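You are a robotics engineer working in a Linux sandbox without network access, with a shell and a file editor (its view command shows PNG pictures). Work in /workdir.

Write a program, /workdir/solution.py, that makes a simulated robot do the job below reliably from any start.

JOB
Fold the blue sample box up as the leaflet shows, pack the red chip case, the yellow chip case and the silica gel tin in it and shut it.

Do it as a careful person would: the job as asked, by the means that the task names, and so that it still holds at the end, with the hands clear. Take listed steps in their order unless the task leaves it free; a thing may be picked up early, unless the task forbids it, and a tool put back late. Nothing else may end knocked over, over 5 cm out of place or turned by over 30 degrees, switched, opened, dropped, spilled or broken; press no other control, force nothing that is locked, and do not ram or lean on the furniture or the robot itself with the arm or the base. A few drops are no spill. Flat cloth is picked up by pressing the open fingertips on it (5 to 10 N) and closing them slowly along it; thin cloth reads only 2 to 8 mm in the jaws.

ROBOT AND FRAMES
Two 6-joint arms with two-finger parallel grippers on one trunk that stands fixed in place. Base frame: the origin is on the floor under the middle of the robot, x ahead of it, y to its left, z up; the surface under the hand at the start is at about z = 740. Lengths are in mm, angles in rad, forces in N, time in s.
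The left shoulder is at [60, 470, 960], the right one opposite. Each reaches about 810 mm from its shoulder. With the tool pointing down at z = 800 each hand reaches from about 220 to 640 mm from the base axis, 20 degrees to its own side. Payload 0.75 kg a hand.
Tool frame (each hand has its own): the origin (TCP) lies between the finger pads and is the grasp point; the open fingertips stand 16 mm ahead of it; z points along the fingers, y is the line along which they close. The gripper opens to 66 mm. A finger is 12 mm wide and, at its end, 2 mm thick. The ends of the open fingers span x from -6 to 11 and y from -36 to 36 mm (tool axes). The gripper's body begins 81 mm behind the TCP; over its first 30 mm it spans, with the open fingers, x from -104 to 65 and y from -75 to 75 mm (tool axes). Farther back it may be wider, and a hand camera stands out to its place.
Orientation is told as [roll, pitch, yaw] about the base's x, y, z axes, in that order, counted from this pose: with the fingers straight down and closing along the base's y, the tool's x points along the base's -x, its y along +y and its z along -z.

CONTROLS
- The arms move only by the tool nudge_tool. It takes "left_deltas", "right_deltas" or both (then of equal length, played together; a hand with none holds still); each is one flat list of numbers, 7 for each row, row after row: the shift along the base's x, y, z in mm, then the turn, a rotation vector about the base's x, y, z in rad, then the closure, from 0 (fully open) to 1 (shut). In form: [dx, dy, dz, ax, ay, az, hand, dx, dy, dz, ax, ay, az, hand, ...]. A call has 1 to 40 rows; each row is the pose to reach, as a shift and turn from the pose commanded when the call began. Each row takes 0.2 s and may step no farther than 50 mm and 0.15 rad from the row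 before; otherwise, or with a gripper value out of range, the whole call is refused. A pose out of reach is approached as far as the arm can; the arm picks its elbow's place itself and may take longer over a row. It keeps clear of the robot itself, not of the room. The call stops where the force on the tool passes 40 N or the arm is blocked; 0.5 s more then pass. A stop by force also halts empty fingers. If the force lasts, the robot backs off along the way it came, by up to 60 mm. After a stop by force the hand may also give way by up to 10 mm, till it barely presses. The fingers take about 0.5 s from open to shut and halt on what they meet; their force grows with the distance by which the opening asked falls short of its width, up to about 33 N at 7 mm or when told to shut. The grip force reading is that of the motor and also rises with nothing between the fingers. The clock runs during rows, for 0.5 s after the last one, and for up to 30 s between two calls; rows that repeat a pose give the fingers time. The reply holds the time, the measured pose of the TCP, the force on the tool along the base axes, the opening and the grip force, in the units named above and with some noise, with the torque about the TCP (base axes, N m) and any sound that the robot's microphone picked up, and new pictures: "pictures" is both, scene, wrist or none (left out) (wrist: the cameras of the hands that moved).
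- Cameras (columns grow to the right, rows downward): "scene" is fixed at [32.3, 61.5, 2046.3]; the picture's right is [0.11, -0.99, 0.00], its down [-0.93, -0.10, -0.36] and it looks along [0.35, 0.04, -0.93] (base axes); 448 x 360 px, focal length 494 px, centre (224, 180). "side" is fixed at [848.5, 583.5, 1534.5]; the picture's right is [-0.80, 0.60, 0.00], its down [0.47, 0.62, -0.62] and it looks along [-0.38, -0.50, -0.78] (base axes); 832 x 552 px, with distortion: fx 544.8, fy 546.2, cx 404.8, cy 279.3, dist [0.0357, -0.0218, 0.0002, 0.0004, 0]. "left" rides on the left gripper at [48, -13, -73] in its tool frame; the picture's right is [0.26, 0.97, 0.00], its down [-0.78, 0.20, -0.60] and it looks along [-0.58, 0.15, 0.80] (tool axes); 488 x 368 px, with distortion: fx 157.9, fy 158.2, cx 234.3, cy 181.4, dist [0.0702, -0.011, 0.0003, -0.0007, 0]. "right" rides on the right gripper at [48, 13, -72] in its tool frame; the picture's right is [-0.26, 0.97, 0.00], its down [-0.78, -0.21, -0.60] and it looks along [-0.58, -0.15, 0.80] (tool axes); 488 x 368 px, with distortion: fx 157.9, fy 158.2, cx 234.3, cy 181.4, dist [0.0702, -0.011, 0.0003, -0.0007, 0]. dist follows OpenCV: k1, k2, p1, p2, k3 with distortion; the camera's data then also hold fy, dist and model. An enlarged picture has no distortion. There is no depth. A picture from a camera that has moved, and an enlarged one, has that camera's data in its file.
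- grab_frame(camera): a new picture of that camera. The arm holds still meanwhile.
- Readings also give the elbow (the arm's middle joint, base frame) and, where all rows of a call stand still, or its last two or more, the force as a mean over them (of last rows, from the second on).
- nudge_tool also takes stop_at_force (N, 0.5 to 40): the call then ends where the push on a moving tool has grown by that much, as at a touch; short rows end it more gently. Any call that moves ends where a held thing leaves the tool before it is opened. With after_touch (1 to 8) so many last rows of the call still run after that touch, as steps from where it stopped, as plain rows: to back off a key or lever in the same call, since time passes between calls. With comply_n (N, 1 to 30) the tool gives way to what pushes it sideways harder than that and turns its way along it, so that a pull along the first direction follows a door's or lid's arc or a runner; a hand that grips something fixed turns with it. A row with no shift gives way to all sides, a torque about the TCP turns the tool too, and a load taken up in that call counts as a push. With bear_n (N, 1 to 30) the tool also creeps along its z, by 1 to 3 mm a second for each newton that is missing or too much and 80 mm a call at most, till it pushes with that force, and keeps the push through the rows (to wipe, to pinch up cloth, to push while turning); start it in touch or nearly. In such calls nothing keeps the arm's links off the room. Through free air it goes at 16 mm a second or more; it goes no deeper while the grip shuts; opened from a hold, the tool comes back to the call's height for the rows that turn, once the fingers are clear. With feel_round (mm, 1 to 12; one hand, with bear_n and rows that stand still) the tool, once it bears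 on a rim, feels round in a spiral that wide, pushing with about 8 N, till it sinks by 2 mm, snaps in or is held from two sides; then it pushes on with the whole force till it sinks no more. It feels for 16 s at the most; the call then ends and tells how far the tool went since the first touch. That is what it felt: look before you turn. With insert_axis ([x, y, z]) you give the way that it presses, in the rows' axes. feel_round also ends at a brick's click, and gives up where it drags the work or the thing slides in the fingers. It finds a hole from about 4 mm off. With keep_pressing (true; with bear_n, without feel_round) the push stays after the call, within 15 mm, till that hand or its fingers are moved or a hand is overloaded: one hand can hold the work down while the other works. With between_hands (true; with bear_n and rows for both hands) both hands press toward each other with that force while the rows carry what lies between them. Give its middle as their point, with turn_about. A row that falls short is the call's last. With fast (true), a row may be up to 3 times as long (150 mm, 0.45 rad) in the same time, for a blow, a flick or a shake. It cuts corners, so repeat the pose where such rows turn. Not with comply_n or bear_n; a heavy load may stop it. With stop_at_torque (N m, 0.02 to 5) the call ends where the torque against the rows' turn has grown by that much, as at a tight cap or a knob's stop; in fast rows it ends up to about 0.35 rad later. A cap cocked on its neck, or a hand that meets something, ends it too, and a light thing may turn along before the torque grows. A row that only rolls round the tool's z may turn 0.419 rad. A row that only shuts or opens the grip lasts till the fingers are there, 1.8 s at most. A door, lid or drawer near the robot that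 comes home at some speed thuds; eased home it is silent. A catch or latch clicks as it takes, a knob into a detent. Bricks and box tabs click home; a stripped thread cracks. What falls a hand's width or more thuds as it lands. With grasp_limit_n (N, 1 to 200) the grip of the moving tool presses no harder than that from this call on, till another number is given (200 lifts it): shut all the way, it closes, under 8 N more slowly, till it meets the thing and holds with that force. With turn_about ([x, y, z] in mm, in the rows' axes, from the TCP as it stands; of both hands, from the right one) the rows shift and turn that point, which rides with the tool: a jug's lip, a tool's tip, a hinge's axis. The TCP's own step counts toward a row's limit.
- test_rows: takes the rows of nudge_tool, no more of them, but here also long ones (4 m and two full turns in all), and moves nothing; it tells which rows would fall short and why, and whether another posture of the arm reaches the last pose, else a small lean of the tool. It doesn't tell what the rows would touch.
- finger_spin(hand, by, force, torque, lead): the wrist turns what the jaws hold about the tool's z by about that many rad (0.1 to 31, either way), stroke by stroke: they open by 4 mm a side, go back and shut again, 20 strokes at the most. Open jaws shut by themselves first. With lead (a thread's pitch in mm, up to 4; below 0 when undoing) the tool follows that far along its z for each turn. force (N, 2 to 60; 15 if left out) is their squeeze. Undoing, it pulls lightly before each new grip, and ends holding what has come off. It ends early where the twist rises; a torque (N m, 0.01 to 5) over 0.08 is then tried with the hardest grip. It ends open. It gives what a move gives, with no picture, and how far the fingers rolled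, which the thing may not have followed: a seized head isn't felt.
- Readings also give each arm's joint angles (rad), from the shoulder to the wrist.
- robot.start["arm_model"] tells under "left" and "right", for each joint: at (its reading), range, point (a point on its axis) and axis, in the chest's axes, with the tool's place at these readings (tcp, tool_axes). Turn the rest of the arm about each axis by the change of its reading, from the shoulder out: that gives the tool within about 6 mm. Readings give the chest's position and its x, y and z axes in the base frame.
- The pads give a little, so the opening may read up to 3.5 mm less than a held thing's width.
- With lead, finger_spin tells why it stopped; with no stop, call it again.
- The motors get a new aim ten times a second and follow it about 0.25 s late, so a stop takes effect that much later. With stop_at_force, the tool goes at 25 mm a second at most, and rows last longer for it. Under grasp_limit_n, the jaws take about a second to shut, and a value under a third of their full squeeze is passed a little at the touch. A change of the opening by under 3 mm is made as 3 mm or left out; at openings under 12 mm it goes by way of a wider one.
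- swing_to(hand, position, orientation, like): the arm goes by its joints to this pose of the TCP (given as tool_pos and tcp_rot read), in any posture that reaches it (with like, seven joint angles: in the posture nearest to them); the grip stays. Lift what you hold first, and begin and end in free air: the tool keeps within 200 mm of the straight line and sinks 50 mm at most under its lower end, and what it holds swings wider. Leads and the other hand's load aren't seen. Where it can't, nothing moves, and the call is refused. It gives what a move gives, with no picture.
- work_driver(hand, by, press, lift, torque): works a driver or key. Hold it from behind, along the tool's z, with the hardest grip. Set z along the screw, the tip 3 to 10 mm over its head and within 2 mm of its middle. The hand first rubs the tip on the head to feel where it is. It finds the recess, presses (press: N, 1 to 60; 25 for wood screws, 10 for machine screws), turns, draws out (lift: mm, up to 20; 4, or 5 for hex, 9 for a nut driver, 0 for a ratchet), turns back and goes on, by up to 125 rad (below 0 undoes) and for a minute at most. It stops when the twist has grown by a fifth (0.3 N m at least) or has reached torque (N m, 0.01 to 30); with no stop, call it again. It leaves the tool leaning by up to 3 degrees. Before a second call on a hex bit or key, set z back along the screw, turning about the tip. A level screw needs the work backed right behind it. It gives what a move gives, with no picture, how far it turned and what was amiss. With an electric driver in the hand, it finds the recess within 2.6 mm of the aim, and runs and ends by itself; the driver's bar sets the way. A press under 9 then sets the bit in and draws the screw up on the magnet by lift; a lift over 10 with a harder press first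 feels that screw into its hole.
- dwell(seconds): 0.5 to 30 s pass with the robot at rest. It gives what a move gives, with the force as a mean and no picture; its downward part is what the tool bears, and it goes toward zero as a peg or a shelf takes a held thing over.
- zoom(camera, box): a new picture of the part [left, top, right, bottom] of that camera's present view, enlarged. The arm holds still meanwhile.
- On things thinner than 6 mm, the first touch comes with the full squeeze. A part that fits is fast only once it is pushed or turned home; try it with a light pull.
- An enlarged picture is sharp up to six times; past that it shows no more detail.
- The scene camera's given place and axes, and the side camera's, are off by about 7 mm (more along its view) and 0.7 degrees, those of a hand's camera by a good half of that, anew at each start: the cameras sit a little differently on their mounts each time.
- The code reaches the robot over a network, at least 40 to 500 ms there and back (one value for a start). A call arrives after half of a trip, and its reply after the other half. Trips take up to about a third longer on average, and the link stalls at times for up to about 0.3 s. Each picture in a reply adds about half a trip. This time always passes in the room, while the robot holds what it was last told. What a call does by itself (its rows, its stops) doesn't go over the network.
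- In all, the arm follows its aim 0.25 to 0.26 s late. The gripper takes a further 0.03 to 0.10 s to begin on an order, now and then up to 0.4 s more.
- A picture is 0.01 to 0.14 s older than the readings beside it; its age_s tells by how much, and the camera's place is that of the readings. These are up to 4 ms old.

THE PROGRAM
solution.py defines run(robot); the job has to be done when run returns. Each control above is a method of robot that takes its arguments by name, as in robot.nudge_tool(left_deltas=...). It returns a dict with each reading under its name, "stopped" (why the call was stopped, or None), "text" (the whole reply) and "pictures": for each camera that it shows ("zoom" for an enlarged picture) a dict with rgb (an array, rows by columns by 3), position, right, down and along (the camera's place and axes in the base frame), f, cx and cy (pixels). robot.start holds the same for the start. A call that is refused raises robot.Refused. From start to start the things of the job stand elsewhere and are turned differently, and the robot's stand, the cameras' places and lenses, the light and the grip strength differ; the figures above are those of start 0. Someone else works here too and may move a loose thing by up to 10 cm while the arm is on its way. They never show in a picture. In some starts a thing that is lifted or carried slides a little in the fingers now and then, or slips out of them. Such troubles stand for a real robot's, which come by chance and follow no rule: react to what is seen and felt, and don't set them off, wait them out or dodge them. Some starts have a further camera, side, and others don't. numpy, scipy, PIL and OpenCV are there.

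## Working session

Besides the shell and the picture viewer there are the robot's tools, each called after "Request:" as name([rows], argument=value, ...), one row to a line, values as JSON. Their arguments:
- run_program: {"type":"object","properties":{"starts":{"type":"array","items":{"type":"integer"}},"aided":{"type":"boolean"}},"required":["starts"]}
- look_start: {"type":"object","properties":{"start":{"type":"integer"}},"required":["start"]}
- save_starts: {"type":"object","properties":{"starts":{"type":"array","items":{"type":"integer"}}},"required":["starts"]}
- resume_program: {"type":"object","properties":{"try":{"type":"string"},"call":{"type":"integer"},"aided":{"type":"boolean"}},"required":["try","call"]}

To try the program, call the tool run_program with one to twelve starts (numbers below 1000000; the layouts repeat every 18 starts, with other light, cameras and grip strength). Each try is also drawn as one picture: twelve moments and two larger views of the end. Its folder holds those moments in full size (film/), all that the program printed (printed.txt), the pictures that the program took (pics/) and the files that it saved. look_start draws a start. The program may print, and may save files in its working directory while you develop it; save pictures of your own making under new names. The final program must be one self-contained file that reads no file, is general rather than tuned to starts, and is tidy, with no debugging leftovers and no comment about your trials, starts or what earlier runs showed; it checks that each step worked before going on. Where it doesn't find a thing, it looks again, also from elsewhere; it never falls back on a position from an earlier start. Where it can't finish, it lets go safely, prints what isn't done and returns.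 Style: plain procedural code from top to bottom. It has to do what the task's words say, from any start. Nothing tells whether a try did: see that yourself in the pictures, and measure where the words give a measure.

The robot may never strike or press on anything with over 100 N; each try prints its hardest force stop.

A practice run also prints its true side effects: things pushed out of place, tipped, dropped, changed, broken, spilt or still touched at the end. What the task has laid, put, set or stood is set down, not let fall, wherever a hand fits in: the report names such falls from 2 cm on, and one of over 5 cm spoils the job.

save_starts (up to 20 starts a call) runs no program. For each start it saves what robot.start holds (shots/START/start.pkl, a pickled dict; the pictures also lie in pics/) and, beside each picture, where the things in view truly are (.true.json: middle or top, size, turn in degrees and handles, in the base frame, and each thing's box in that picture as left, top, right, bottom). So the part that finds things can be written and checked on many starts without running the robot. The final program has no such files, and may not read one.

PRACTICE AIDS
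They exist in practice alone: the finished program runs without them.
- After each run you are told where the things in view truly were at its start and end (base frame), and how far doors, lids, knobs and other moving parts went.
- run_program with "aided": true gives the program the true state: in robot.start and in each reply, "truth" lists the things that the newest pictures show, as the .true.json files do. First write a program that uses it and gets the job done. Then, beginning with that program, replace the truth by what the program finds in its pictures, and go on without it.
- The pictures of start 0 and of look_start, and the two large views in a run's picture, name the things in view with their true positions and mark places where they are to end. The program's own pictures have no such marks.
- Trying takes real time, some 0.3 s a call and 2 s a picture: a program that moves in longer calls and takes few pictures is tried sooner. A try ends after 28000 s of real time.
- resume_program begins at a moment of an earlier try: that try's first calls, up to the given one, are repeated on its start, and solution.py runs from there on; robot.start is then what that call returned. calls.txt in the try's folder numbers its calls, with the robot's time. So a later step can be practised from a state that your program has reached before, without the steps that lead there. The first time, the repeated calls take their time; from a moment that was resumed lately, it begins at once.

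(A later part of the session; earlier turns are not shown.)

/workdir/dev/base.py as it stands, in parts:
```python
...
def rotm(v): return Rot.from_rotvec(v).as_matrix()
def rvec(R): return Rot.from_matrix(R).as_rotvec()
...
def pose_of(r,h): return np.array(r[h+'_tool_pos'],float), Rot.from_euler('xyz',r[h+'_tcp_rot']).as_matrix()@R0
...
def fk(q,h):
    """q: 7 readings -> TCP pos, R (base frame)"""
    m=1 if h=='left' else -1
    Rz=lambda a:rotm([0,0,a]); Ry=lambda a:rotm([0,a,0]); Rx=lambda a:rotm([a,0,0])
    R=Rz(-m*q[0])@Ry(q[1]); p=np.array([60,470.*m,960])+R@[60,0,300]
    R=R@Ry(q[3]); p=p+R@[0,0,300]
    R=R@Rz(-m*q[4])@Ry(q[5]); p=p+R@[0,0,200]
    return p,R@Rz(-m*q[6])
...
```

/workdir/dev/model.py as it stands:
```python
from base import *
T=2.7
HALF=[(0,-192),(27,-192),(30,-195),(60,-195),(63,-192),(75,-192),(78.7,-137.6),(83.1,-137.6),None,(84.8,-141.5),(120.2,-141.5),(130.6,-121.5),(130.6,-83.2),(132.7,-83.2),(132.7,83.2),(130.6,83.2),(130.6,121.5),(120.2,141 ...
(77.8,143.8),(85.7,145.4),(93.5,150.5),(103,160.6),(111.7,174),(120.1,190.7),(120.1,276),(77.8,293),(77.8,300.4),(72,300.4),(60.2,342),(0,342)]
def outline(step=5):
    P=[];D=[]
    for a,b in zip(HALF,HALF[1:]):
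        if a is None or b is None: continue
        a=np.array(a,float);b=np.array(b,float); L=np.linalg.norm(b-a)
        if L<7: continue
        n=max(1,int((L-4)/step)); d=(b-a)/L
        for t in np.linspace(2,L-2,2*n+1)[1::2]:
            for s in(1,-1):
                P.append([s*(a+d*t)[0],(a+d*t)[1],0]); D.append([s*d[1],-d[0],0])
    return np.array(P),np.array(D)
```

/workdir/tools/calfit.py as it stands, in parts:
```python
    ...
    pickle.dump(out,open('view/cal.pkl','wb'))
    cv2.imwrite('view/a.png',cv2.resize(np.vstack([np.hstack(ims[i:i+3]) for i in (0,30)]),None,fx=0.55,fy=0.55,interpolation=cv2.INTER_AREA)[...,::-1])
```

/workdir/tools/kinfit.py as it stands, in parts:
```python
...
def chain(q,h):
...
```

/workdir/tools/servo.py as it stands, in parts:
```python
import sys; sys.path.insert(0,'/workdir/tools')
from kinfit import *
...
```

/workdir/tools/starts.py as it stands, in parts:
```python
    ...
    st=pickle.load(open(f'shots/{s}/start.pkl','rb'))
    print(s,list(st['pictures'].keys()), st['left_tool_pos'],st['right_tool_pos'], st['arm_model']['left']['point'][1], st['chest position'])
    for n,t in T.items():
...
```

```bash
cd /workdir; cat > tools/servo2.py <<'E'
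import sys; sys.path.insert(0,'/workdir/tools')
from kinfit import *
log=pickle.load(open('runs/005_start0/log.pkl','rb'))
I=[0,1,3,4,5,6]; h='left'
rows=[]
for i,r in enumerate(log):
    qc=ik(*r['cmd'],h); q=ik(*pose_of(r,h),h); A,Pt,tau=chain(q,h); p=r['left_tool_pos']
    F=r.get('left_mean force',r['left_ft_force'])
    Jt=np.array([np.dot(A[j],np.cross((p-Pt[j])/1000,F)+r['left_ft_torque']) for j in range(6)])
    rows.append(np.r_[np.degrees(qc)[I],np.degrees(q)[I],Jt,p-r['cmd'][0],F])
X=np.array(rows)
im=np.full((900,1500,3),255,np.uint8)
for j in range(6):
    for k in range(3):
        S=X[k*76:(k+1)*76]; c=S[:,j]-S[0,j]; e=S[:,6+j]-S[:,j]
        for arr,col,sc in((c,(200,0,0),70/max(abs(c).max(),1)),(e,(0,0,220),50),(S[:,12+j],(0,160,0),15 if j<3 else 100)):
            pts=np.column_stack([k*500+np.arange(76)*6.4,j*150+75-arr*sc]).astype(np.int32); cv2.polylines(im,[pts],False,col,1,cv2.LINE_AA)
        cv2.putText(im,'j%d c%.1f e %.2f..%.2f'%(j,abs(c).max(),e.min(),e.max()),(k*500+5,j*150+14),0,0.45,(0,0,0),1)
    cv2.line(im,(0,j*150+75),(1500,j*150+75),(180,180,180))
    print(j,np.polyfit(np.radians(X[:76,6+j]-X[:76,j]),X[:76,12+j],1),np.polyfit(np.radians(X[76:152,6+j]-X[76:152,j]),X[76:152,12+j],1))
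cv2.imwrite('view/a.png',im)
print(X[:36,18:].round(1))
E
python3 tools/servo2.py
```

```text
0 [-37.92  -0.02] [-8.38 -0.01]
1 [35.11 -0.49] [15.67 -0.12]
2 [101.46  -0.9 ] [138.75  -0.7 ]
3 [ 0.13 -0.  ] [-1.47  0.01]
4 [-24.38  -0.  ] [-51.34   0.02]
5 [ 0.36 -0.  ] [0.17 0.01]
[[ -1.    2.2  -3.9   0.2  -1.1   1.5]
 [ -1.4   2.5  -8.4   0.8  -1.4   0.3]
 [ -2.3   3.9 -13.5   1.2  -1.6  -1. ]
 [ -3.2   4.9 -18.4   2.   -1.9  -2. ]
 [ -4.2   6.2 -23.1   2.6  -3.   -3. ]
 [ -4.4   6.  -22.9   2.7  -3.1  -3.1]
 [ -5.    7.  -25.    1.1  -1.6  -2.9]
 [ -4.9   6.8 -20.6   0.2   0.2  -1.4]
 [ -3.5   5.1 -15.1   1.6  -1.9  -0.7]
 [ -2.7   3.8 -10.5   1.3  -1.5   0.2]
 [ -2.2   3.4  -6.    1.   -1.3   1.2]
 [ -2.    3.1  -3.9   0.5  -0.4   1.7]
 [ -2.3   3.4  -4.6  -0.2   0.8   1.7]
 [ -3.    4.2  -7.   -0.8   1.1   1.8]
 [ -2.7   3.9  -6.3  -0.7   0.4   1.8]
 [ -3.4   4.7  -7.1  -1.5   1.7   1.9]
 [ -3.9   5.1 -13.7  -0.5   1.    0. ]
 [ -4.7   6.2 -20.6  -0.1   0.   -1.8]
 [ -5.9   7.7 -17.8  -1.6   2.   -0.9]
 [ -4.9   6.5 -12.2  -2.5   3.2   0.7]
 [ -3.8   5.5  -9.   -3.6   3.7   1. ]
 [ -3.8   5.3  -9.8  -3.    3.8   1.3]
 [ -4.7   6.3  -9.4  -3.2   3.9   1.2]
 [ -4.2   5.8  -9.5  -3.6   4.3   0.9]
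 [ -3.7   4.8 -12.6   1.7  -2.   -0.1]
 [ -3.9   5.4 -17.5   3.4  -3.6  -1.1]
 [ -4.4   6.  -22.5   4.2  -4.2  -2.1]
 [ -4.1   5.3 -23.3   3.6  -5.   -2.8]
 [ -4.4   5.7 -23.3   3.8  -4.9  -3. ]
 [ -4.4   5.4 -22.4   4.   -4.5  -3. ]
 [ -4.3   5.2 -21.3   3.7  -4.4  -2.9]
 [ -4.4   5.2 -21.3   3.4  -3.7  -2.8]
 [ -4.2   5.  -21.1   3.5  -4.6  -3.1]
 [ -5.8   7.  -17.1  -1.    1.4  -1.2]
 [ -4.8   5.5  -9.2  -3.    3.2   1. ]
 [ -5.5   4.8  -9.1  -2.2   2.9   1.4]]
```

View /workdir/view/a.png

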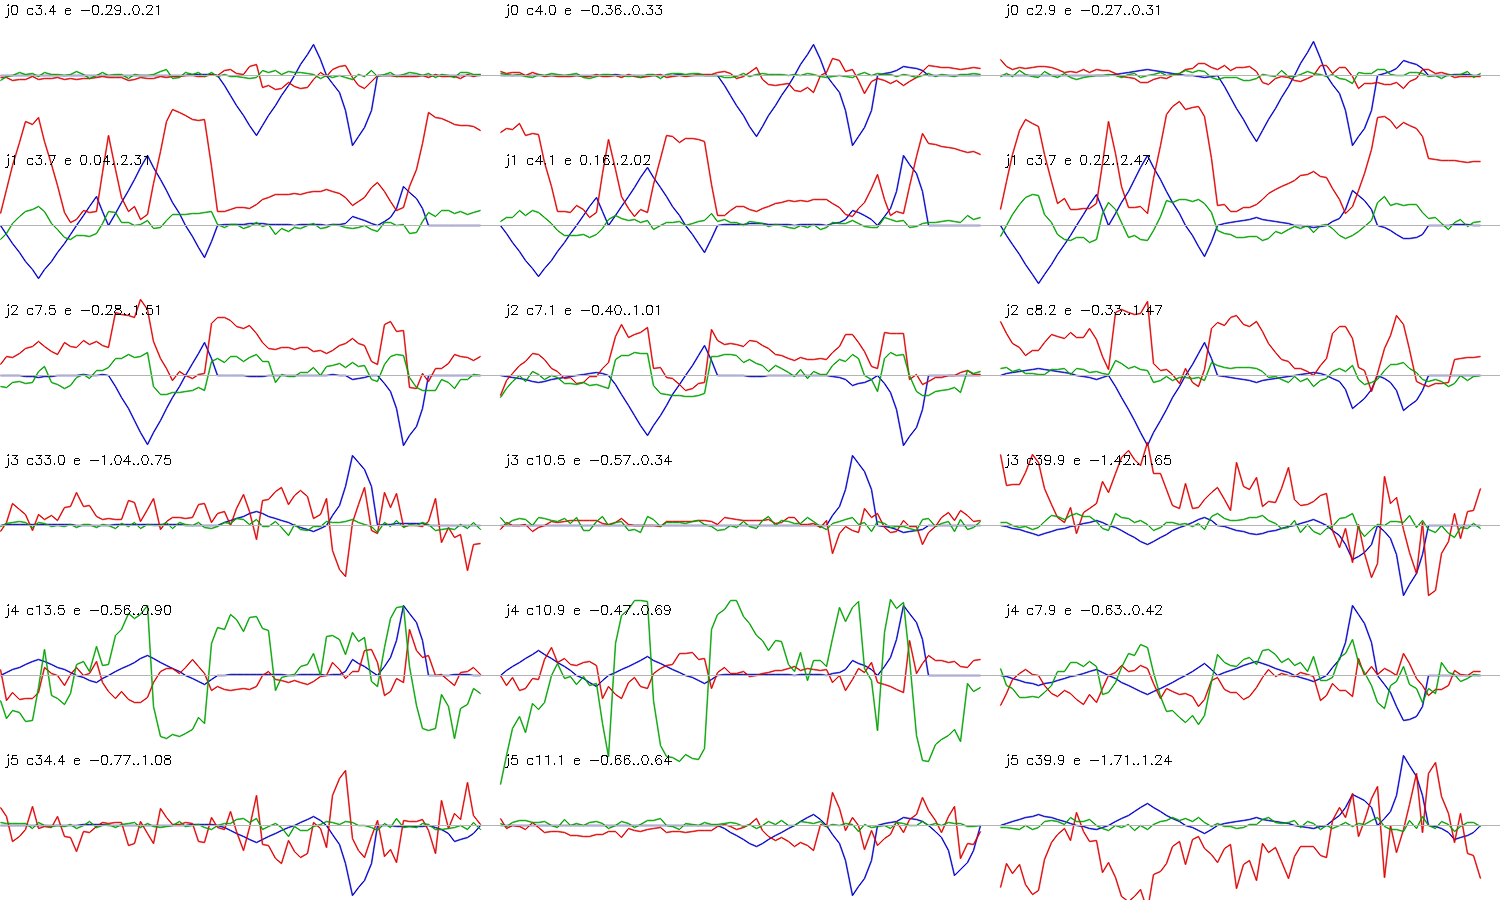

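```bash
cd /workdir
python3 - <<'E'
import sys; sys.path.insert(0,'/workdir/dev')
from base import *
from scipy.optimize import least_squares
np.set_printoptions(suppress=True,precision=4)
log=pickle.load(open('/workdir/runs/004_start0/log.pkl','rb'))[8:]
def f(q,h,x):
    m=1 if h=='left' else -1
    Rz=lambda a:rotm([0,0,a]); Ry=lambda a:rotm([0,a,0])
    R=Rz(-m*q[0])@Ry(q[1]); p=np.array([60,470.*m,960])+R@[x[0],0,x[1]]
    R=R@Ry(q[3]); p=p+R@[0,0,x[2]]
    R=R@Rz(-m*q[4])@Ry(q[5])@Rz(-m*q[6]); return p+R@x[3:6],R
s=least_squares(lambda x:np.concatenate([f(r[r['hand']+'_joint angles'],r['hand'],x)[0]-r[r['hand']+'_tool_pos'] for r in log]),[60,300,300,0,0,200]); print(s.x,np.std(s.fun.reshape(-1,3),0))
print(np.std([rvec(fk(r[r['hand']+'_joint angles'],r['hand'])[1]@pose_of(r,r['hand'])[1].T) for r in log],0))
for h in('left','right'):
    A=[];B=[]
    for r in log:
        if r['hand']==h:
            p,R=pose_of(r,h); c=r['pictures'][h]; A.append(R.T@(c['position']-p)); B.append(np.r_[R.T@c['right'],R.T@c['down'],R.T@c['along']])
    print(np.mean(A,0),np.std(A,0),np.mean(B,0),np.std(B,0).mean())
for s in range(18):
    st=pickle.load(open(f'/workdir/shots/{s}/start.pkl','rb'))
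    p,R=pose_of(st,'left'); c=st['pictures']['left']; k=st['pictures']['scene']
    print(s,(R.T@(c['position']-p)).round(1),(R.T@c['along']).round(2),c['f'],c['rgb'].shape,'scene',k['position'],k['f'],k['rgb'].shape,'dist' in k,'side',st['pictures']['side']['position'].round(),st['arm_model']['left']['point'][1])
E
```

```text
[ 59.7142 299.9409 299.8453  -0.0941   0.0642 199.7235] [0.2953 0.2954 0.3584]
[0.0014 0.0012 0.0014]
[ 47.7955 -13.0616 -72.014 ] [0.5389 0.6521 0.2928] [ 0.2556  0.9668 -0.0001 -0.7761  0.2051 -0.5963 -0.5765  0.1524  0.8028] 0.0005640050425177203
[ 48.0651  12.7784 -71.3379] [0.3595 0.4269 0.1721] [-0.2567  0.9665 -0.0004 -0.7756 -0.2062 -0.5966 -0.5767 -0.1529  0.8025] 0.0005050746271788817
0 [ 47.9 -13.7 -72.5] [-0.58  0.15  0.8 ] 157.9 (368, 488, 3) scene [  32.3   61.5 2046.3] 494.5 (360, 448, 3) False side [ 848.  584. 1534.] [60.0, 470.0, 0.0]
1 [ 46.8 -12.4 -72.4] [-0.58  0.15  0.8 ] 157.9 (368, 488, 3) scene [ 434.6  -50.7 1803.2] 309.0 (360, 448, 3) False side [-573.  609. 2088.] [60.0, 470.0, 0.0]
2 [ 48.4 -12.  -72.3] [-0.58  0.15  0.8 ] 157.9 (368, 488, 3) scene [ 573.5   86.9 1828.4] 321.5 (360, 448, 3) False side [ 287. -720. 1441.] [60.0, 470.0, 0.0]
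3 [ 48.8 -11.8 -72.1] [-0.58  0.15  0.8 ] 157.9 (368, 488, 3) scene [ 301.5  -53.5 1781.7] 367.6 (360, 448, 3) False side [  348. -1069.  1578.] [60.0, 470.0, 0.0]
4 [ 48.8 -13.9 -72.6] [-0.58  0.15  0.8 ] 157.9 (368, 488, 3) scene [ 277.1  281.1 1854.7] 252.0 (360, 448, 3) False side [ 334. 1031. 1738.] [60.0, 470.0, 0.0]
5 [ 48.7 -11.7 -72. ] [-0.58  0.15  0.8 ] 157.9 (368, 488, 3) scene [ 248.8 -114.6 1817. ] 325.7 (360, 448, 3) False side [ 172. -775. 1891.] [60.0, 470.0, 0.0]
6 [ 47.6 -13.4 -72.5] [-0.58  0.15  0.8 ] 157.9 (368, 488, 3) scene [ 325.3   76.1 1787.8] 366.5 (360, 448, 3) False side [ 320.  787. 1468.] [60.0, 470.0, 0.0]
7 [ 47.2 -12.7 -72.3] [-0.58  0.15  0.8 ] 157.9 (368, 488, 3) scene [ 110.  -203.9 1803. ] 333.1 (360, 448, 3) False side [-324.  676. 1760.] [60.0, 470.0, 0.0]
8 [ 47.4 -12.  -72.4] [-0.58  0.15  0.8 ] 157.9 (368, 488, 3) scene [ 582.2  -45.4 1824. ] 391.6 (360, 448, 3) False side [  270. -1156.  1532.] [60.0, 470.0, 0.0]
9 [ 48.9 -11.7 -72.4] [-0.58  0.15  0.8 ] 157.9 (368, 488, 3) scene [ 106.7  -11.7 2211.9] 470.4 (360, 448, 3) False side [ 267.  872. 1495.] [60.0, 470.0, 0.0]
10 [ 47.2 -12.3 -72.3] [-0.58  0.15  0.8 ] 157.9 (368, 488, 3) scene [  35.3  142.4 2102.3] 494.5 (360, 448, 3) False side [ 215. -815. 1414.] [60.0, 470.0, 0.0]
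11 [ 47.1 -12.9 -72.6] [-0.58  0.15  0.8 ] 157.9 (368, 488, 3) scene [ 440.6    4.  1833.6] 347.4 (360, 448, 3) False side [ 770. -636. 1799.] [60.0, 470.0, 0.0]
12 [ 48.5 -13.5 -71.7] [-0.58  0.15  0.8 ] 157.9 (368, 488, 3) scene [ 244.6 -309.4 1797.8] 374.3 (360, 448, 3) False side [  31. 1151. 2044.] [60.0, 470.0, 0.0]
13 [ 49.4 -12.7 -72.3] [-0.58  0.15  0.8 ] 157.9 (368, 488, 3) scene [ 537.1   -8.7 1860. ] 375.1 (360, 448, 3) False side [ -68. 1330. 1888.] [60.0, 470.0, 0.0]
14 [ 47.4 -13.3 -72.5] [-0.58  0.15  0.8 ] 157.9 (368, 488, 3) scene [ 143.3   69.8 1772.8] 409.4 (360, 448, 3) False side [ 288.  910. 1806.] [60.0, 470.0, 0.0]
15 [ 47.4 -13.9 -72.4] [-0.58  0.15  0.8 ] 157.9 (368, 488, 3) scene [ 254.    -8.7 1819.8] 373.9 (360, 448, 3) False side [ 157. -784. 1369.] [60.0, 470.0, 0.0]
16 [ 48.5 -11.9 -72.6] [-0.58  0.15  0.8 ] 157.9 (368, 488, 3) scene [ 308.1 -307.  1783.8] 369.6 (360, 448, 3) False side [  236. -1096.  1582.] [60.0, 470.0, 0.0]
17 [ 48.  -13.7 -72.2] [-0.57  0.15  0.8 ] 157.9 (368, 488, 3) scene [  98.1 -232.5 1777.6] 364.0 (360, 448, 3) False side [ 242.  664. 1484.] [60.0, 470.0, 0.0]
```

```bash
cd /workdir; cat > dev/motion.py <<'E'
import numpy as np
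import cv2
from scipy.ndimage import map_coordinates
from scipy.optimize import least_squares
from scipy.spatial.transform import Rotation

# ---------------------------------------------------------------- basics

HANDS = ("left", "right")
SIGN = {"left": 1.0, "right": -1.0}
TABLE = 740.0
DOWN = np.diag([-1.0, 1.0, -1.0])
UP = np.array([0.0, 0.0, 1.0])
TIP = np.array([3.4, 0.0, 16.0])
OPEN = 66.0
JOINTS = [0, 1, 3, 4, 5, 6]
Q_LOW = np.array([-3.05, -1.81, 0.3, -3.05, -1.83, -3.05])
Q_HIGH = np.array([3.05, 1.22, 3.1, 3.05, 2.19, 3.05])
S = {}


class Trouble(Exception):
    pass


def unit(v):
    v = np.asarray(v, float)
    return v / np.linalg.norm(v)


def turn(v):
    return cv2.Rodrigues(np.asarray(v, float))[0]


def turn_of(R):
    return Rotation.from_matrix(R).as_rotvec()


def rot_x(a):
    c, s = np.cos(a), np.sin(a)
    return np.array([[1, 0, 0], [0, c, -s], [0, s, c]])


def rot_y(a):
    c, s = np.cos(a), np.sin(a)
    return np.array([[c, 0, s], [0, 1, 0], [-s, 0, c]])


def rot_z(a):
    c, s = np.cos(a), np.sin(a)
    return np.array([[c, -s, 0], [s, c, 0], [0, 0, 1]])


def wrap(a):
    return (a + np.pi) % (2 * np.pi) - np.pi


# ---------------------------------------------------------------- the arms' model

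def chain(hand, q):
    """Joint axes, points on them, and the TCP's place and axes."""
    m = SIGN[hand]
    shoulder = np.array([60.0, 470.0 * m, 960.0])
    upper = rot_z(-m * q[0]) @ rot_y(q[1])
    elbow = shoulder + upper @ [59.7, 0, 299.9]
    fore = upper @ rot_y(q[2])
    wrist = elbow + 299.85 * fore[:, 2]
    palm = fore @ rot_z(-m * q[3]) @ rot_y(q[4])
    R = palm @ rot_z(-m * q[5])
    axes = np.array([-m * UP, upper[:, 1], upper[:, 1], -m * fore[:, 2], palm[:, 1], -m * R[:, 2]])
    points = np.array([shoulder, shoulder, elbow, elbow, wrist, wrist])
    return axes, points, wrist + 199.75 * R[:, 2], R


def torques(axes, points, at, force):
    return (axes * np.cross((at - points) / 1000, force)).sum(1)


def weight_torques(hand, q):
    axes, points, _, R = chain(hand, q)
    shoulder, elbow, wrist = points[1], points[2], points[4]
    masses = [(0.79, 0.25 * shoulder + 0.75 * elbow, 2), (0.73, 0.37 * elbow + 0.63 * wrist, 3),
              (0.7, wrist + R @ [-8, 0, 104], 6)]
    return sum(torques(axes, points, at, -9.81 * kg * UP) * (np.arange(6) < n) for kg, at, n in masses)


def true_pose(hand, q, errors=None, load=None):
    """Where the TCP truly is at these joint readings."""
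    e = S["errors"][hand] if errors is None else errors
    load = weight_torques(hand, q) if load is None else load
    _, points, p, R = chain(hand, q + e[:6] + e[6:12] * load)
    lean = turn([e[15], e[16], 0])
    return points[0] + e[12:15] + lean @ (p - points[0]), lean @ R


def ideal_joints(hand, p, R):
    m = SIGN[hand]
    w = p - 199.75 * R[:, 2] - [60.0, 470.0 * m, 960.0]
    upper, fore, bend = np.hypot(59.7, 299.9), 299.85, np.arctan2(59.7, 299.9)
    heading = np.arctan2(w[1], w[0])
    elbow = np.arccos(np.clip((w @ w - upper ** 2 - fore ** 2) / (2 * upper * fore), -1, 0.99))
    lift = np.arctan2(np.hypot(w[0], w[1]), w[2]) - np.arctan2(fore * np.sin(elbow), upper + fore * np.cos(elbow))
    M = (rot_z(heading) @ rot_y(lift + elbow)).T @ R
    return np.array([-m * heading, lift - bend, elbow + bend, -m * np.arctan2(M[1, 2], M[0, 2]),
                     np.arccos(np.clip(M[2, 2], -1, 1)), -m * np.arctan2(M[2, 1], -M[2, 0])])


def joints_for(hand, p, R, q=None):
    """The joint readings that truly put the TCP at this pose, and the miss that remains."""
    q = ideal_joints(hand, p, R) if q is None else q.copy()
    for _ in range(25):
        now, turned = true_pose(hand, q)
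        miss = np.r_[p - now, 200 * turn_of(R @ turned.T)]
        if np.abs(miss).max() < 0.05:
            break
        axes, points, _, _ = chain(hand, q + S["errors"][hand][:6])
        J = np.hstack([np.cross(axes, now - points), 200 * axes]).T
        step = np.linalg.solve(J.T @ J + 25 * np.eye(6), J.T @ miss)
        q = np.clip(q + step * min(1, 0.4 / np.abs(step).max()), Q_LOW, Q_HIGH)
    return q, np.linalg.norm(miss)


# ---------------------------------------------------------------- moving

def read_pose(reply, hand):
    R = Rotation.from_euler("xyz", reply[hand + "_tcp_rot"]).as_matrix() @ DOWN
    return np.array(reply[hand + "_tool_pos"], float), R


def take(reply):
    S["reply"] = reply
    for hand in HANDS:
        if hand + "_joint angles" in reply:
            q = np.array(reply[hand + "_joint angles"], float)[JOINTS]
            axes, points, p, _ = chain(hand, q)
            J = np.cross(axes, p - points).T
            miss = np.array(reply[hand + "_tool_pos"]) - p
            S["q"][hand] = q + J.T @ np.linalg.solve(J @ J.T + 300 ** 2 * np.eye(3), miss)
            S["gap"][hand] = reply[hand + "_finger_gap"]
    return reply


def tip_now(hand):
    p, R = true_pose(hand, S["q"][hand])
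    return p + R @ TIP, R


def aim_for(hand, q, way, push):
    """The joint aim that brings the soft, rubbing joints to q, coming this way and pushing so."""
    load = weight_torques(hand, q)
    sag, rub, rub_load, stiff = S["servo"][hand]
    axes, points, p, R = chain(hand, q)
    return (q - sag * load + way * (rub + rub_load * np.abs(load))
            + torques(axes, points, p + R @ TIP, push) / stiff)


def send(aims, grips, **options):
    """Plays joint aims (one list a hand) as rows of nudge_tool."""
    hands = list(aims)
    poses = {h: [chain(h, S["aim"][h])[2:]] for h in hands}
    rows = {h: [] for h in hands}
    last = {h: S["aim"][h] for h in hands}
    for k in range(len(aims[hands[0]])):
        parts = 1
        for h in hands:
            (p0, R0), (p1, R1) = chain(h, last[h])[2:], chain(h, aims[h][k])[2:]
            parts = max(parts, int(np.linalg.norm(p1 - p0) / 44) + 1, int(np.linalg.norm(turn_of(R1 @ R0.T)) / 0.135) + 1)
        for h in hands:
            rows[h] += [(last[h] + (aims[h][k] - last[h]) * (i + 1) / parts, grips[h][k]) for i in range(parts)]
            last[h] = aims[h][k]
    total = len(rows[hands[0]])
    size = int(np.ceil(total / np.ceil(total / 40)))
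    for first in range(0, total, size):
        call = {k: v for k, v in options.items() if k != "pictures" or first + size >= total}
        for h in hands:
            p0, R0 = chain(h, S["aim"][h])[2:]
            flat = []
            for q, grip in rows[h][first:first + size]:
                p, R = chain(h, q)[2:]
                flat += [*(p - p0), *turn_of(R @ R0.T), grip]
            call[h + "_deltas"] = [float(v) for v in flat]
            S["aim"][h], S["grip"][h] = q, grip
        reply = take(S["robot"].nudge_tool(**call))
        if reply["stopped"]:
            print("STOPPED", reply["stopped"])
            for h in hands:
                S["aim"][h] = aim_for(h, S["q"][h], np.zeros(6), np.zeros(3))
            break
    return reply


def play(paths, rest=0, **options):
    """Follows paths of (joints, grip, push), one a hand, making up for sag and friction."""
    count = max(len(path) for path in paths.values())
    aims, grips = {h: [] for h in paths}, {h: [] for h in paths}
    before = {h: (S["q"][h], S["grip"][h], S["push"][h]) for h in paths}
    for k in range(count):
        here, ways = {}, {}
        for h, path in paths.items():
            here[h] = path[min(k, len(path) - 1)]
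            ways[h] = np.clip(S["way"][h] + (here[h][0] - before[h][0]) / 0.001, -1, 1)
        if any(np.abs(ways[h] - S["way"][h])[:3].max() > 1 for h in paths):
            for h in paths:
                aims[h].append(aim_for(h, before[h][0], ways[h], before[h][2]))
                grips[h].append(before[h][1])
        for h in paths:
            aims[h].append(aim_for(h, here[h][0], ways[h], here[h][2]))
            grips[h].append(here[h][1])
            S["way"][h], before[h] = ways[h], here[h]
    for h in paths:
        aims[h] += aims[h][-1:] * rest
        grips[h] += grips[h][-1:] * rest
        S["goal"][h], S["push"][h] = before[h][0], before[h][2]
    return send(aims, grips, **options)


def way_point(p, R=None, gap=None, push=(0, 0, 0), step=30):
    """A place for the point between the fingertips, to be reached at step mm a row."""
    return {"p": np.asarray(p, float), "R": R, "gap": gap, "push": np.asarray(push, float), "step": step}


def trace(hand, way_points):
    q, grip, push = S["q"][hand], S["grip"][hand], S["push"][hand]
    p, R = tip_now(hand)
    path = []
    for w in way_points:
        R1 = R if w["R"] is None else w["R"]
        grip1 = grip if w["gap"] is None else float(np.clip(1 - w["gap"] / OPEN, 0, 1))
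        swing = turn_of(R1 @ R.T)
        n = int(max(np.linalg.norm(w["p"] - p) / w["step"], np.linalg.norm(swing) / min(0.12, 0.015 * w["step"]),
                    np.linalg.norm(w["push"] - push) / 2.5, abs(grip1 - grip) * 3) + 0.999)
        for i in range(1, max(n, 1) + 1):
            t = i / max(n, 1)
            Rt = turn(swing * t) @ R
            q, miss = joints_for(hand, p + (w["p"] - p) * t - Rt @ TIP, Rt, q)
            if miss > 3:
                print("REACH", hand, np.round(p + (w["p"] - p) * t), round(miss, 1), np.round(q, 2))
            path.append((q, grip + (grip1 - grip) * t, push + (w["push"] - push) * t))
        p, R, grip, push = w["p"], R1, grip1, w["push"]
    return path


def move(routes, **options):
    return play({h: trace(h, route) for h, route in routes.items()}, **options)


def settle(hands, within=1.0, tries=3):
    """Creeps up on the last goal till the fingertips are there."""
    for _ in range(tries):
        aims = {}
        for h in hands:
            goal, R = true_pose(h, S["goal"][h])
            if np.linalg.norm(goal + R @ TIP - tip_now(h)[0]) > within:
                miss = S["goal"][h] - S["q"][h]
                way = np.where(np.abs(miss) > 0.001, np.sign(miss), S["way"][h])
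                rub = aim_for(h, S["goal"][h], way, np.zeros(3)) - aim_for(h, S["goal"][h], S["way"][h], np.zeros(3))
                aims[h] = [S["aim"][h] + 0.85 * (rub + miss)] * 2
                S["way"][h] = way
        if not aims:
            break
        send(aims, {h: [S["grip"][h]] * 2 for h in aims})


def attitude(heading, tilt, roll):
    """Tool axes: leaning tilt degrees from straight down toward heading, then rolled about the fingers."""
    return rot_z(np.radians(heading)) @ rot_y(-np.radians(tilt)) @ DOWN @ rot_z(np.radians(roll))


def swing(hand, q):
    p, R = chain(hand, q)[2:]
    like = np.insert(q, 2, 0.0)
    take(S["robot"].swing_to(hand=hand, position=p.tolist(), like=like.tolist(),
                             orientation=Rotation.from_matrix(R @ DOWN).as_euler("xyz").tolist()))
    S["aim"][hand], S["way"][hand], S["push"][hand] = q, np.zeros(6), np.zeros(3)


def begin(robot):
    S.clear()
    S.update(robot=robot, q={}, gap={}, goal={})
    take(robot.start)
    S["errors"] = {h: np.zeros(23) for h in HANDS}
    S["servo"] = {h: np.array([[0, 0.0024, 0.0027, 0, 0, 0], [0.003, 0.017, 0.013, 0, 0, 0], [0] * 6,
                               [60, 90, 100, 60, 30, 10]], float) for h in HANDS}
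    S["aim"] = dict(S["q"])
    S["grip"] = {h: 0.0 for h in HANDS}
    S["way"] = {h: np.zeros(6) for h in HANDS}
    S["push"] = {h: np.zeros(3) for h in HANDS}
E
cat > solution.py <<'E'
import sys,pickle; sys.path.insert(0,'/workdir/dev')
from motion import *
def run(robot):
    begin(robot); log=[]
    for h in HANDS: swing(h,ideal_joints(h,np.array([330,330*SIGN[h],1000.]),attitude(-30*SIGN[h],10,0)))
    for p,tilt in [([330,330,950],10),([480,130,900],40)]:
        q={h:ideal_joints(h,np.array(p)*[1,SIGN[h],1.],attitude(-40*SIGN[h],tilt,0)) for h in HANDS}
        send({h:[q[h]] for h in HANDS},{h:[0] for h in HANDS})
        a=0
        for b in (0.05,0.06,-0.02,-0.03,0.04,-0.05,0.05):
            aims={h:[q[h]+np.array([1,1,-1,1,1,1])*t for t in np.linspace(a,b,7)[1:]] for h in HANDS}; a=b
            r=send(aims,{h:[0]*6 for h in HANDS})
            log.append({h:(S['aim'][h],S['q'][h],r[h+'_ft_force'],r[h+'_ft_torque']) for h in HANDS})
        r=take(robot.dwell(seconds=10))
        log.append({h:(S['aim'][h],S['q'][h],r[h+'_ft_force'],r[h+'_ft_torque']) for h in HANDS})
    pickle.dump(log,open('log.pkl','wb'))
E
```

```text
(no output)
```

Request:
run_program(starts=[0,1,2])

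```text
start 0: the program ran to its end; ended at 54 s after 20 calls; force stops 0; side effects: none; picture: runs/006_start0/film.png
truly, at the start (base frame, mm): blue sample box middle [434.0, 20.0, 741.0], turned -3.0 degrees; red chip case middle [616.0, -199.0, 749.0], turned -67.0 degrees; blue sample box inside top [434.0, 22.0, 743.0], turned -3.0 degrees; yellow chip case middle [430.0, -234.0, 749.0], turned 151.0 degrees; silica gel tin middle [633.0, 447.0, 748.0], turned -105.0 degrees; blue sample box left front ear middle [322.0, -87.0, 741.0], turned to -0.0 degrees (shut 90.0, open 0.0); blue sample box left lid wing middle [347.0, 247.0, 741.0], turned to 0.0 degrees (shut 90.0, open 0.0); blue sample box wall top middle [428.0, -121.0, 741.0], turned to -0.0 degrees (shut 90.0, open 0.0); blue sample box inner wall middle [426.0, -149.0, 741.0], turned to -0.0 degrees (shut 90.0, open 0.0); blue sample box front wall middle [429.0, -92.0, 741.0], turned to -0.0 degrees (shut 90.0, open 0.0); blue sample box left back ear middle [332.0, 137.0, 741.0], turned to 0.0 degrees (shut 90.0, open 0.0); blue sample box lid middle [443.0, 239.0, 741.0], turned to 0.0 degrees (shut 90.0, open 0.0); blue sample box back wall middle [439.0, 132.0, 741.0], turned to -0.0 degrees (shut 90.0, open 0.0); blue sample box left side middle [327.0, 25.0, 741.0], turned to -0.0 degrees (shut 90.0, open 0.0); blue sample box lid flap middle [448.0, 342.0, 741.0], turned to 0.0 degrees (shut 90.0, open 0.0); blue sample box right lid wing middle [540.0, 238.0, 741.0], turned to 0.0 degrees (shut 90.0, open 0.0)
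truly, at the end (base frame, mm): blue sample box middle [434.0, 20.0, 741.0], turned -3.0 degrees; red chip case middle [616.0, -199.0, 749.0], turned -67.0 degrees; blue sample box inside top [434.0, 22.0, 743.0], turned -3.0 degrees; yellow chip case middle [430.0, -234.0, 749.0], turned 151.0 degrees; silica gel tin middle [633.0, 447.0, 748.0], turned -105.0 degrees; blue sample box back wall middle [439.0, 132.0, 741.0], turned to -0.0 degrees (shut 90.0, open 0.0); blue sample box front wall middle [429.0, -92.0, 741.0], turned to -0.0 degrees (shut 90.0, open 0.0); blue sample box wall top middle [428.0, -121.0, 741.0], turned to -0.0 degrees (shut 90.0, open 0.0); blue sample box inner wall middle [426.0, -149.0, 741.0], turned to -0.0 degrees (shut 90.0, open 0.0); blue sample box right front ear middle [536.0, -97.0, 741.0], turned to -0.0 degrees (shut 90.0, open 0.0); blue sample box right back ear middle [546.0, 127.0, 741.0], turned to 0.0 degrees (shut 90.0, open 0.0); blue sample box right side middle [541.0, 16.0, 741.0], turned to -0.0 degrees (shut 90.0, open 0.0); blue sample box left back ear middle [332.0, 137.0, 741.0], turned to 0.0 degrees (shut 90.0, open 0.0); blue sample box lid middle [443.0, 239.0, 741.0], turned to 0.0 degrees (shut 90.0, open 0.0); blue sample box left front ear middle [322.0, -87.0, 741.0], turned to -0.0 degrees (shut 90.0, open 0.0); blue sample box right lid wing middle [540.0, 238.0, 741.0], turned to 0.0 degrees (shut 90.0, open 0.0)
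truly, parts that move: blue sample box left front ear turns from 90 (shut) to 0 (open) degrees: -0 at the start, -0 to -0 on the way, -0 at the end; blue sample box left lid wing turns from 90 (shut) to 0 (open) degrees: 0 at the start, 0 to 0 on the way, 0 at the end; blue sample box wall top turns from 90 (shut) to 0 (open) degrees: -0 at the start, -0 to -0 on the way, -0 at the end; blue sample box inner wall turns from 90 (shut) to 0 (open) degrees: -0 at the start, -0 to -0 on the way, -0 at the end; blue sample box front wall turns from 90 (shut) to 0 (open) degrees: -0 at the start, -0 to -0 on the way, -0 at the end; blue sample box left back ear turns from 90 (shut) to 0 (open) degrees: 0 at the start, 0 to 0 on the way, 0 at the end; blue sample box lid turns from 90 (shut) to 0 (open) degrees: 0 at the start, 0 to 0 on the way, 0 at the end; blue sample box back wall turns from 90 (shut) to 0 (open) degrees: -0 at the start, -0 to -0 on the way, -0 at the end

start 1: the program ran to its end; ended at 58 s after 20 calls; force stops 0; side effects: none; picture: runs/006_start1/film.png
truly, at the start (base frame, mm): blue sample box middle [479.0, 60.0, 741.0], turned 1.0 degrees; red chip case middle [469.0, -342.0, 749.0], turned -5.0 degrees; blue sample box inside top [479.0, 62.0, 743.0], turned 1.0 degrees; yellow chip case middle [521.0, -248.0, 749.0], turned -117.0 degrees; silica gel tin middle [309.0, 342.0, 748.0], turned 10.0 degrees; blue sample box left front ear middle [373.0, -54.0, 741.0], turned to -0.0 degrees (shut 90.0, open 0.0); blue sample box inner wall middle [481.0, -109.0, 741.0], turned to -0.0 degrees (shut 90.0, open 0.0); blue sample box wall top middle [481.0, -81.0, 741.0], turned to -0.0 degrees (shut 90.0, open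 0.0); blue sample box left back ear middle [370.0, 170.0, 741.0], turned to 0.0 degrees (shut 90.0, open 0.0); blue sample box front wall middle [480.0, -52.0, 741.0], turned to -0.0 degrees (shut 90.0, open 0.0); blue sample box left side middle [372.0, 59.0, 741.0], turned to -0.0 degrees (shut 90.0, open 0.0); blue sample box left lid wing middle [379.0, 281.0, 741.0], turned to 0.0 degrees (shut 90.0, open 0.0); blue sample box back wall middle [477.0, 172.0, 741.0], turned to -0.0 degrees (shut 90.0, open 0.0); blue sample box right front ear middle [587.0, -51.0, 741.0], turned to -0.0 degrees (shut 90.0, open 0.0); blue sample box lid middle [476.0, 279.0, 741.0], turned to 0.0 degrees (shut 90.0, open 0.0); blue sample box right side middle [586.0, 62.0, 741.0], turned to -0.0 degrees (shut 90.0, open 0.0)
truly, at the end (base frame, mm): blue sample box middle [479.0, 60.0, 741.0], turned 1.0 degrees; red chip case middle [469.0, -342.0, 749.0], turned -5.0 degrees; blue sample box inside top [479.0, 62.0, 743.0], turned 1.0 degrees; yellow chip case middle [521.0, -248.0, 749.0], turned -117.0 degrees; silica gel tin middle [309.0, 342.0, 748.0], turned 10.0 degrees; blue sample box inner wall middle [481.0, -109.0, 741.0], turned to -0.0 degrees (shut 90.0, open 0.0); blue sample box wall top middle [481.0, -81.0, 741.0], turned to -0.0 degrees (shut 90.0, open 0.0); blue sample box front wall middle [480.0, -52.0, 741.0], turned to -0.0 degrees (shut 90.0, open 0.0); blue sample box back wall middle [477.0, 172.0, 741.0], turned to -0.0 degrees (shut 90.0, open 0.0); blue sample box left front ear middle [373.0, -54.0, 741.0], turned to -0.0 degrees (shut 90.0, open 0.0); blue sample box left side middle [372.0, 59.0, 741.0], turned to -0.0 degrees (shut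 90.0, open 0.0); blue sample box left back ear middle [370.0, 170.0, 741.0], turned to 0.0 degrees (shut 90.0, open 0.0); blue sample box right side middle [586.0, 62.0, 741.0], turned to -0.0 degrees (shut 90.0, open 0.0); blue sample box right back ear middle [584.0, 173.0, 741.0], turned to 0.0 degrees (shut 90.0, open 0.0); blue sample box right front ear middle [587.0, -51.0, 741.0], turned to -0.0 degrees (shut 90.0, open 0.0); blue sample box lid middle [476.0, 279.0, 741.0], turned to 0.0 degrees (shut 90.0, open 0.0)
truly, parts that move: blue sample box left front ear turns from 90 (shut) to 0 (open) degrees: -0 at the start, -0 to -0 on the way, -0 at the end; blue sample box inner wall turns from 90 (shut) to 0 (open) degrees: -0 at the start, -0 to -0 on the way, -0 at the end; blue sample box wall top turns from 90 (shut) to 0 (open) degrees: -0 at the start, -0 to -0 on the way, -0 at the end; blue sample box left back ear turns from 90 (shut) to 0 (open) degrees: 0 at the start, 0 to 0 on the way, 0 at the end; blue sample box front wall turns from 90 (shut) to 0 (open) degrees: -0 at the start, -0 to -0 on the way, -0 at the end; blue sample box left side turns from 90 (shut) to 0 (open) degrees: -0 at the start, -0 to -0 on the way, -0 at the end; blue sample box left lid wing turns from 90 (shut) to 0 (open) degrees: 0 at the start, 0 to 0 on the way, 0 at the end; blue sample box back wall turns from 90 (shut) to 0 (open) degrees: -0 at the start, -0 to -0 on the way, -0 at the end

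start 2: the program ran to its end; ended at 52 s after 20 calls; force stops 0; side effects: none; picture: runs/006_start2/film.png
truly, at the start (base frame, mm): blue sample box middle [447.0, 44.0, 741.0], turned 2.0 degrees; red chip case middle [586.0, -387.0, 749.0], turned 122.0 degrees; blue sample box inside top [447.0, 45.0, 743.0], turned 2.0 degrees; yellow chip case middle [647.0, -203.0, 749.0], turned 125.0 degrees; silica gel tin middle [593.0, 419.0, 748.0], turned -93.0 degrees; blue sample box left back ear middle [337.0, 152.0, 741.0], turned to 0.0 degrees (shut 90.0, open 0.0); blue sample box left side middle [340.0, 40.0, 741.0], turned to -0.0 degrees (shut 90.0, open 0.0); blue sample box back wall middle [443.0, 156.0, 741.0], turned to -0.0 degrees (shut 90.0, open 0.0); blue sample box left lid wing middle [343.0, 263.0, 741.0], turned to 0.0 degrees (shut 90.0, open 0.0); blue sample box lid middle [440.0, 263.0, 741.0], turned to 0.0 degrees (shut 90.0, open 0.0); blue sample box left front ear middle [343.0, -72.0, 741.0], turned to -0.0 degrees (shut 90.0, open 0.0); blue sample box inner wall middle [452.0, -126.0, 741.0], turned to -0.0 degrees (shut 90.0, open 0.0); blue sample box wall top middle [451.0, -97.0, 741.0], turned to -0.0 degrees (shut 90.0, open 0.0); blue sample box right back ear middle [550.0, 159.0, 741.0], turned to 0.0 degrees (shut 90.0, open 0.0); blue sample box front wall middle [450.0, -69.0, 741.0], turned to -0.0 degrees (shut 90.0, open 0.0); blue sample box right side middle [554.0, 47.0, 741.0], turned to -0.0 degrees (shut 90.0, open 0.0)
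truly, at the end (base frame, mm): blue sample box middle [447.0, 44.0, 741.0], turned 2.0 degrees; red chip case middle [586.0, -387.0, 749.0], turned 122.0 degrees; blue sample box inside top [447.0, 45.0, 743.0], turned 2.0 degrees; yellow chip case middle [647.0, -203.0, 749.0], turned 125.0 degrees; silica gel tin middle [593.0, 419.0, 748.0], turned -93.0 degrees; blue sample box inner wall middle [452.0, -126.0, 741.0], turned to -0.0 degrees (shut 90.0, open 0.0); blue sample box wall top middle [451.0, -97.0, 741.0], turned to -0.0 degrees (shut 90.0, open 0.0); blue sample box front wall middle [450.0, -69.0, 741.0], turned to -0.0 degrees (shut 90.0, open 0.0); blue sample box back wall middle [443.0, 156.0, 741.0], turned to -0.0 degrees (shut 90.0, open 0.0); blue sample box right front ear middle [557.0, -66.0, 741.0], turned to -0.0 degrees (shut 90.0, open 0.0); blue sample box right side middle [554.0, 47.0, 741.0], turned to -0.0 degrees (shut 90.0, open 0.0); blue sample box right back ear middle [550.0, 159.0, 741.0], turned to 0.0 degrees (shut 90.0, open 0.0); blue sample box left side middle [340.0, 40.0, 741.0], turned to -0.0 degrees (shut 90.0, open 0.0); blue sample box left front ear middle [343.0, -72.0, 741.0], turned to -0.0 degrees (shut 90.0, open 0.0); blue sample box left back ear middle [337.0, 152.0, 741.0], turned to 0.0 degrees (shut 90.0, open 0.0); blue sample box lid middle [440.0, 263.0, 741.0], turned to 0.0 degrees (shut 90.0, open 0.0)
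truly, parts that move: blue sample box left back ear turns from 90 (shut) to 0 (open) degrees: 0 at the start, 0 to 0 on the way, 0 at the end; blue sample box left side turns from 90 (shut) to 0 (open) degrees: -0 at the start, -0 to -0 on the way, -0 at the end; blue sample box back wall turns from 90 (shut) to 0 (open) degrees: -0 at the start, -0 to -0 on the way, -0 at the end; blue sample box left lid wing turns from 90 (shut) to 0 (open) degrees: 0 at the start, 0 to 0 on the way, 0 at the end; blue sample box lid turns from 90 (shut) to 0 (open) degrees: 0 at the start, 0 to 0 on the way, 0 at the end; blue sample box left front ear turns from 90 (shut) to 0 (open) degrees: -0 at the start, -0 to -0 on the way, -0 at the end; blue sample box inner wall turns from 90 (shut) to 0 (open) degrees: -0 at the start, -0 to -0 on the way, -0 at the end; blue sample box wall top turns from 90 (shut) to 0 (open) degrees: -0 at the start, -0 to -0 on the way, -0 at the end
```

```bash
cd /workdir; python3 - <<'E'
import sys,pickle; sys.path.insert(0,'/workdir/dev')
from motion import *
np.set_printoptions(suppress=True,precision=2,linewidth=200)
for s in range(3):
    log=pickle.load(open(f'/workdir/runs/006_start{s}/log.pkl','rb'))
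    for h in HANDS:
        for k in (0,8):
            E=np.degrees([l[h][1]-l[h][0] for l in log[k:k+8]]); q=log[k][h][1]
            T=[]
            for l in log[k:k+8]:
                ax,pt,p,R=chain(h,l[h][1]); T.append(torques(ax,pt,p,np.array(l[h][2]))+ax@l[h][3])
            T=np.array(T); up=E[[0,1,4,6]].mean(0); dn=E[[2,3,5]].mean(0)
            print(s,h[0],'tau',weight_torques(h,q)[1:3],'mid',(up+dn)/2,'half',(dn-up)/2,'sd',np.r_[E[[0,1,4,6]]-up,E[[2,3,5]]-dn].std(0)[:3],'creep',(E[7]-E[6])[:3],'fr',((T[[2,3,5]].mean(0)-T[[0,1,4,6]].mean(0))/2)[:3])
E
```

```text
0 l tau [3.43 3.24] mid [-0.06  0.56  0.43 -0.01  0.13 -0.09] half [-0.03  0.51 -0.44  0.34  0.07 -0.13] sd [0.05 0.13 0.16] creep [ 0.02  0.18 -0.4 ] fr [ 0.1  -0.11 -1.22]
0 l tau [6.77 3.26] mid [-0.    1.1   0.36 -0.23  0.24  0.18] half [ 0.18  0.81 -0.57 -0.08  0.33  0.35] sd [0.07 0.06 0.09] creep [ 0.04  0.16 -0.33] fr [ 0.02  0.44 -1.  ]
0 r tau [3.49 3.24] mid [ 0.05  0.65  0.44 -0.07  0.   -0.08] half [ 0.08  0.4  -0.36  0.17  0.11 -0.04] sd [0.14 0.08 0.18] creep [ 0.14  0.09 -0.31] fr [ 0.05 -0.27 -1.34]
0 r tau [6.76 3.26] mid [ 0.    1.08  0.43  0.05  0.11 -0.13] half [ 0.15  0.76 -0.51  0.12  0.24  0.  ] sd [0.07 0.14 0.23] creep [ 0.04  0.12 -0.34] fr [ 0.11  0.5  -0.8 ]
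1 l tau [3.44 3.24] mid [ 0.11  0.53  0.47 -0.05  0.13  0.09] half [ 0.18  0.45 -0.4   0.21  0.26  0.11] sd [0.19 0.08 0.09] creep [ 0.03  0.12 -0.35] fr [-0.04 -0.13 -1.16]
1 l tau [6.77 3.27] mid [-0.    1.08  0.4  -0.28  0.21  0.16] half [ 0.09  0.82 -0.45 -0.19  0.22  0.37] sd [0.17 0.09 0.18] creep [ 0.02  0.17 -0.28] fr [-0.05  0.4  -0.84]
1 r tau [3.46 3.25] mid [-0.06  0.6   0.42 -0.11 -0.01 -0.15] half [ 0.12  0.54 -0.43  0.17  0.33  0.07] sd [0.12 0.07 0.11] creep [ 0.02  0.39 -0.59] fr [-0.04 -0.1  -1.1 ]
1 r tau [6.76 3.26] mid [-0.01  1.06  0.48  0.    0.05 -0.08] half [ 0.14  0.73 -0.4   0.06  0.24  0.07] sd [0.05 0.14 0.23] creep [ 0.08  0.17 -0.29] fr [ 0.09  0.39 -0.83]
2 l tau [3.47 3.24] mid [ 0.01  0.51  0.45 -0.04  0.15 -0.03] half [ 0.15  0.46 -0.4   0.25  0.25  0.06] sd [0.09 0.11 0.1 ] creep [ 0.09  0.11 -0.3 ] fr [ 0.1  -0.15 -1.15]
2 l tau [6.78 3.27] mid [ 0.04  1.07  0.37 -0.2   0.27  0.1 ] half [ 0.11  0.75 -0.41  0.22  0.29  0.02] sd [0.11 0.07 0.15] creep [ 0.03  0.1  -0.22] fr [ 0.02  0.18 -1.02]
2 r tau [3.47 3.24] mid [ 0.06  0.65  0.28 -0.09  0.18  0.02] half [ 0.13  0.51 -0.42  0.19  0.32  0.22] sd [0.1  0.13 0.12] creep [ 0.02  0.18 -0.31] fr [-0.   -0.13 -1.13]
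2 r tau [6.76 3.27] mid [-0.04  1.05  0.45  0.1   0.26 -0.23] half [ 0.05  0.8  -0.36  0.32  0.24 -0.12] sd [0.12 0.07 0.06] creep [-0.01  0.09 -0.19] fr [ 0.02  0.41 -0.96]
```

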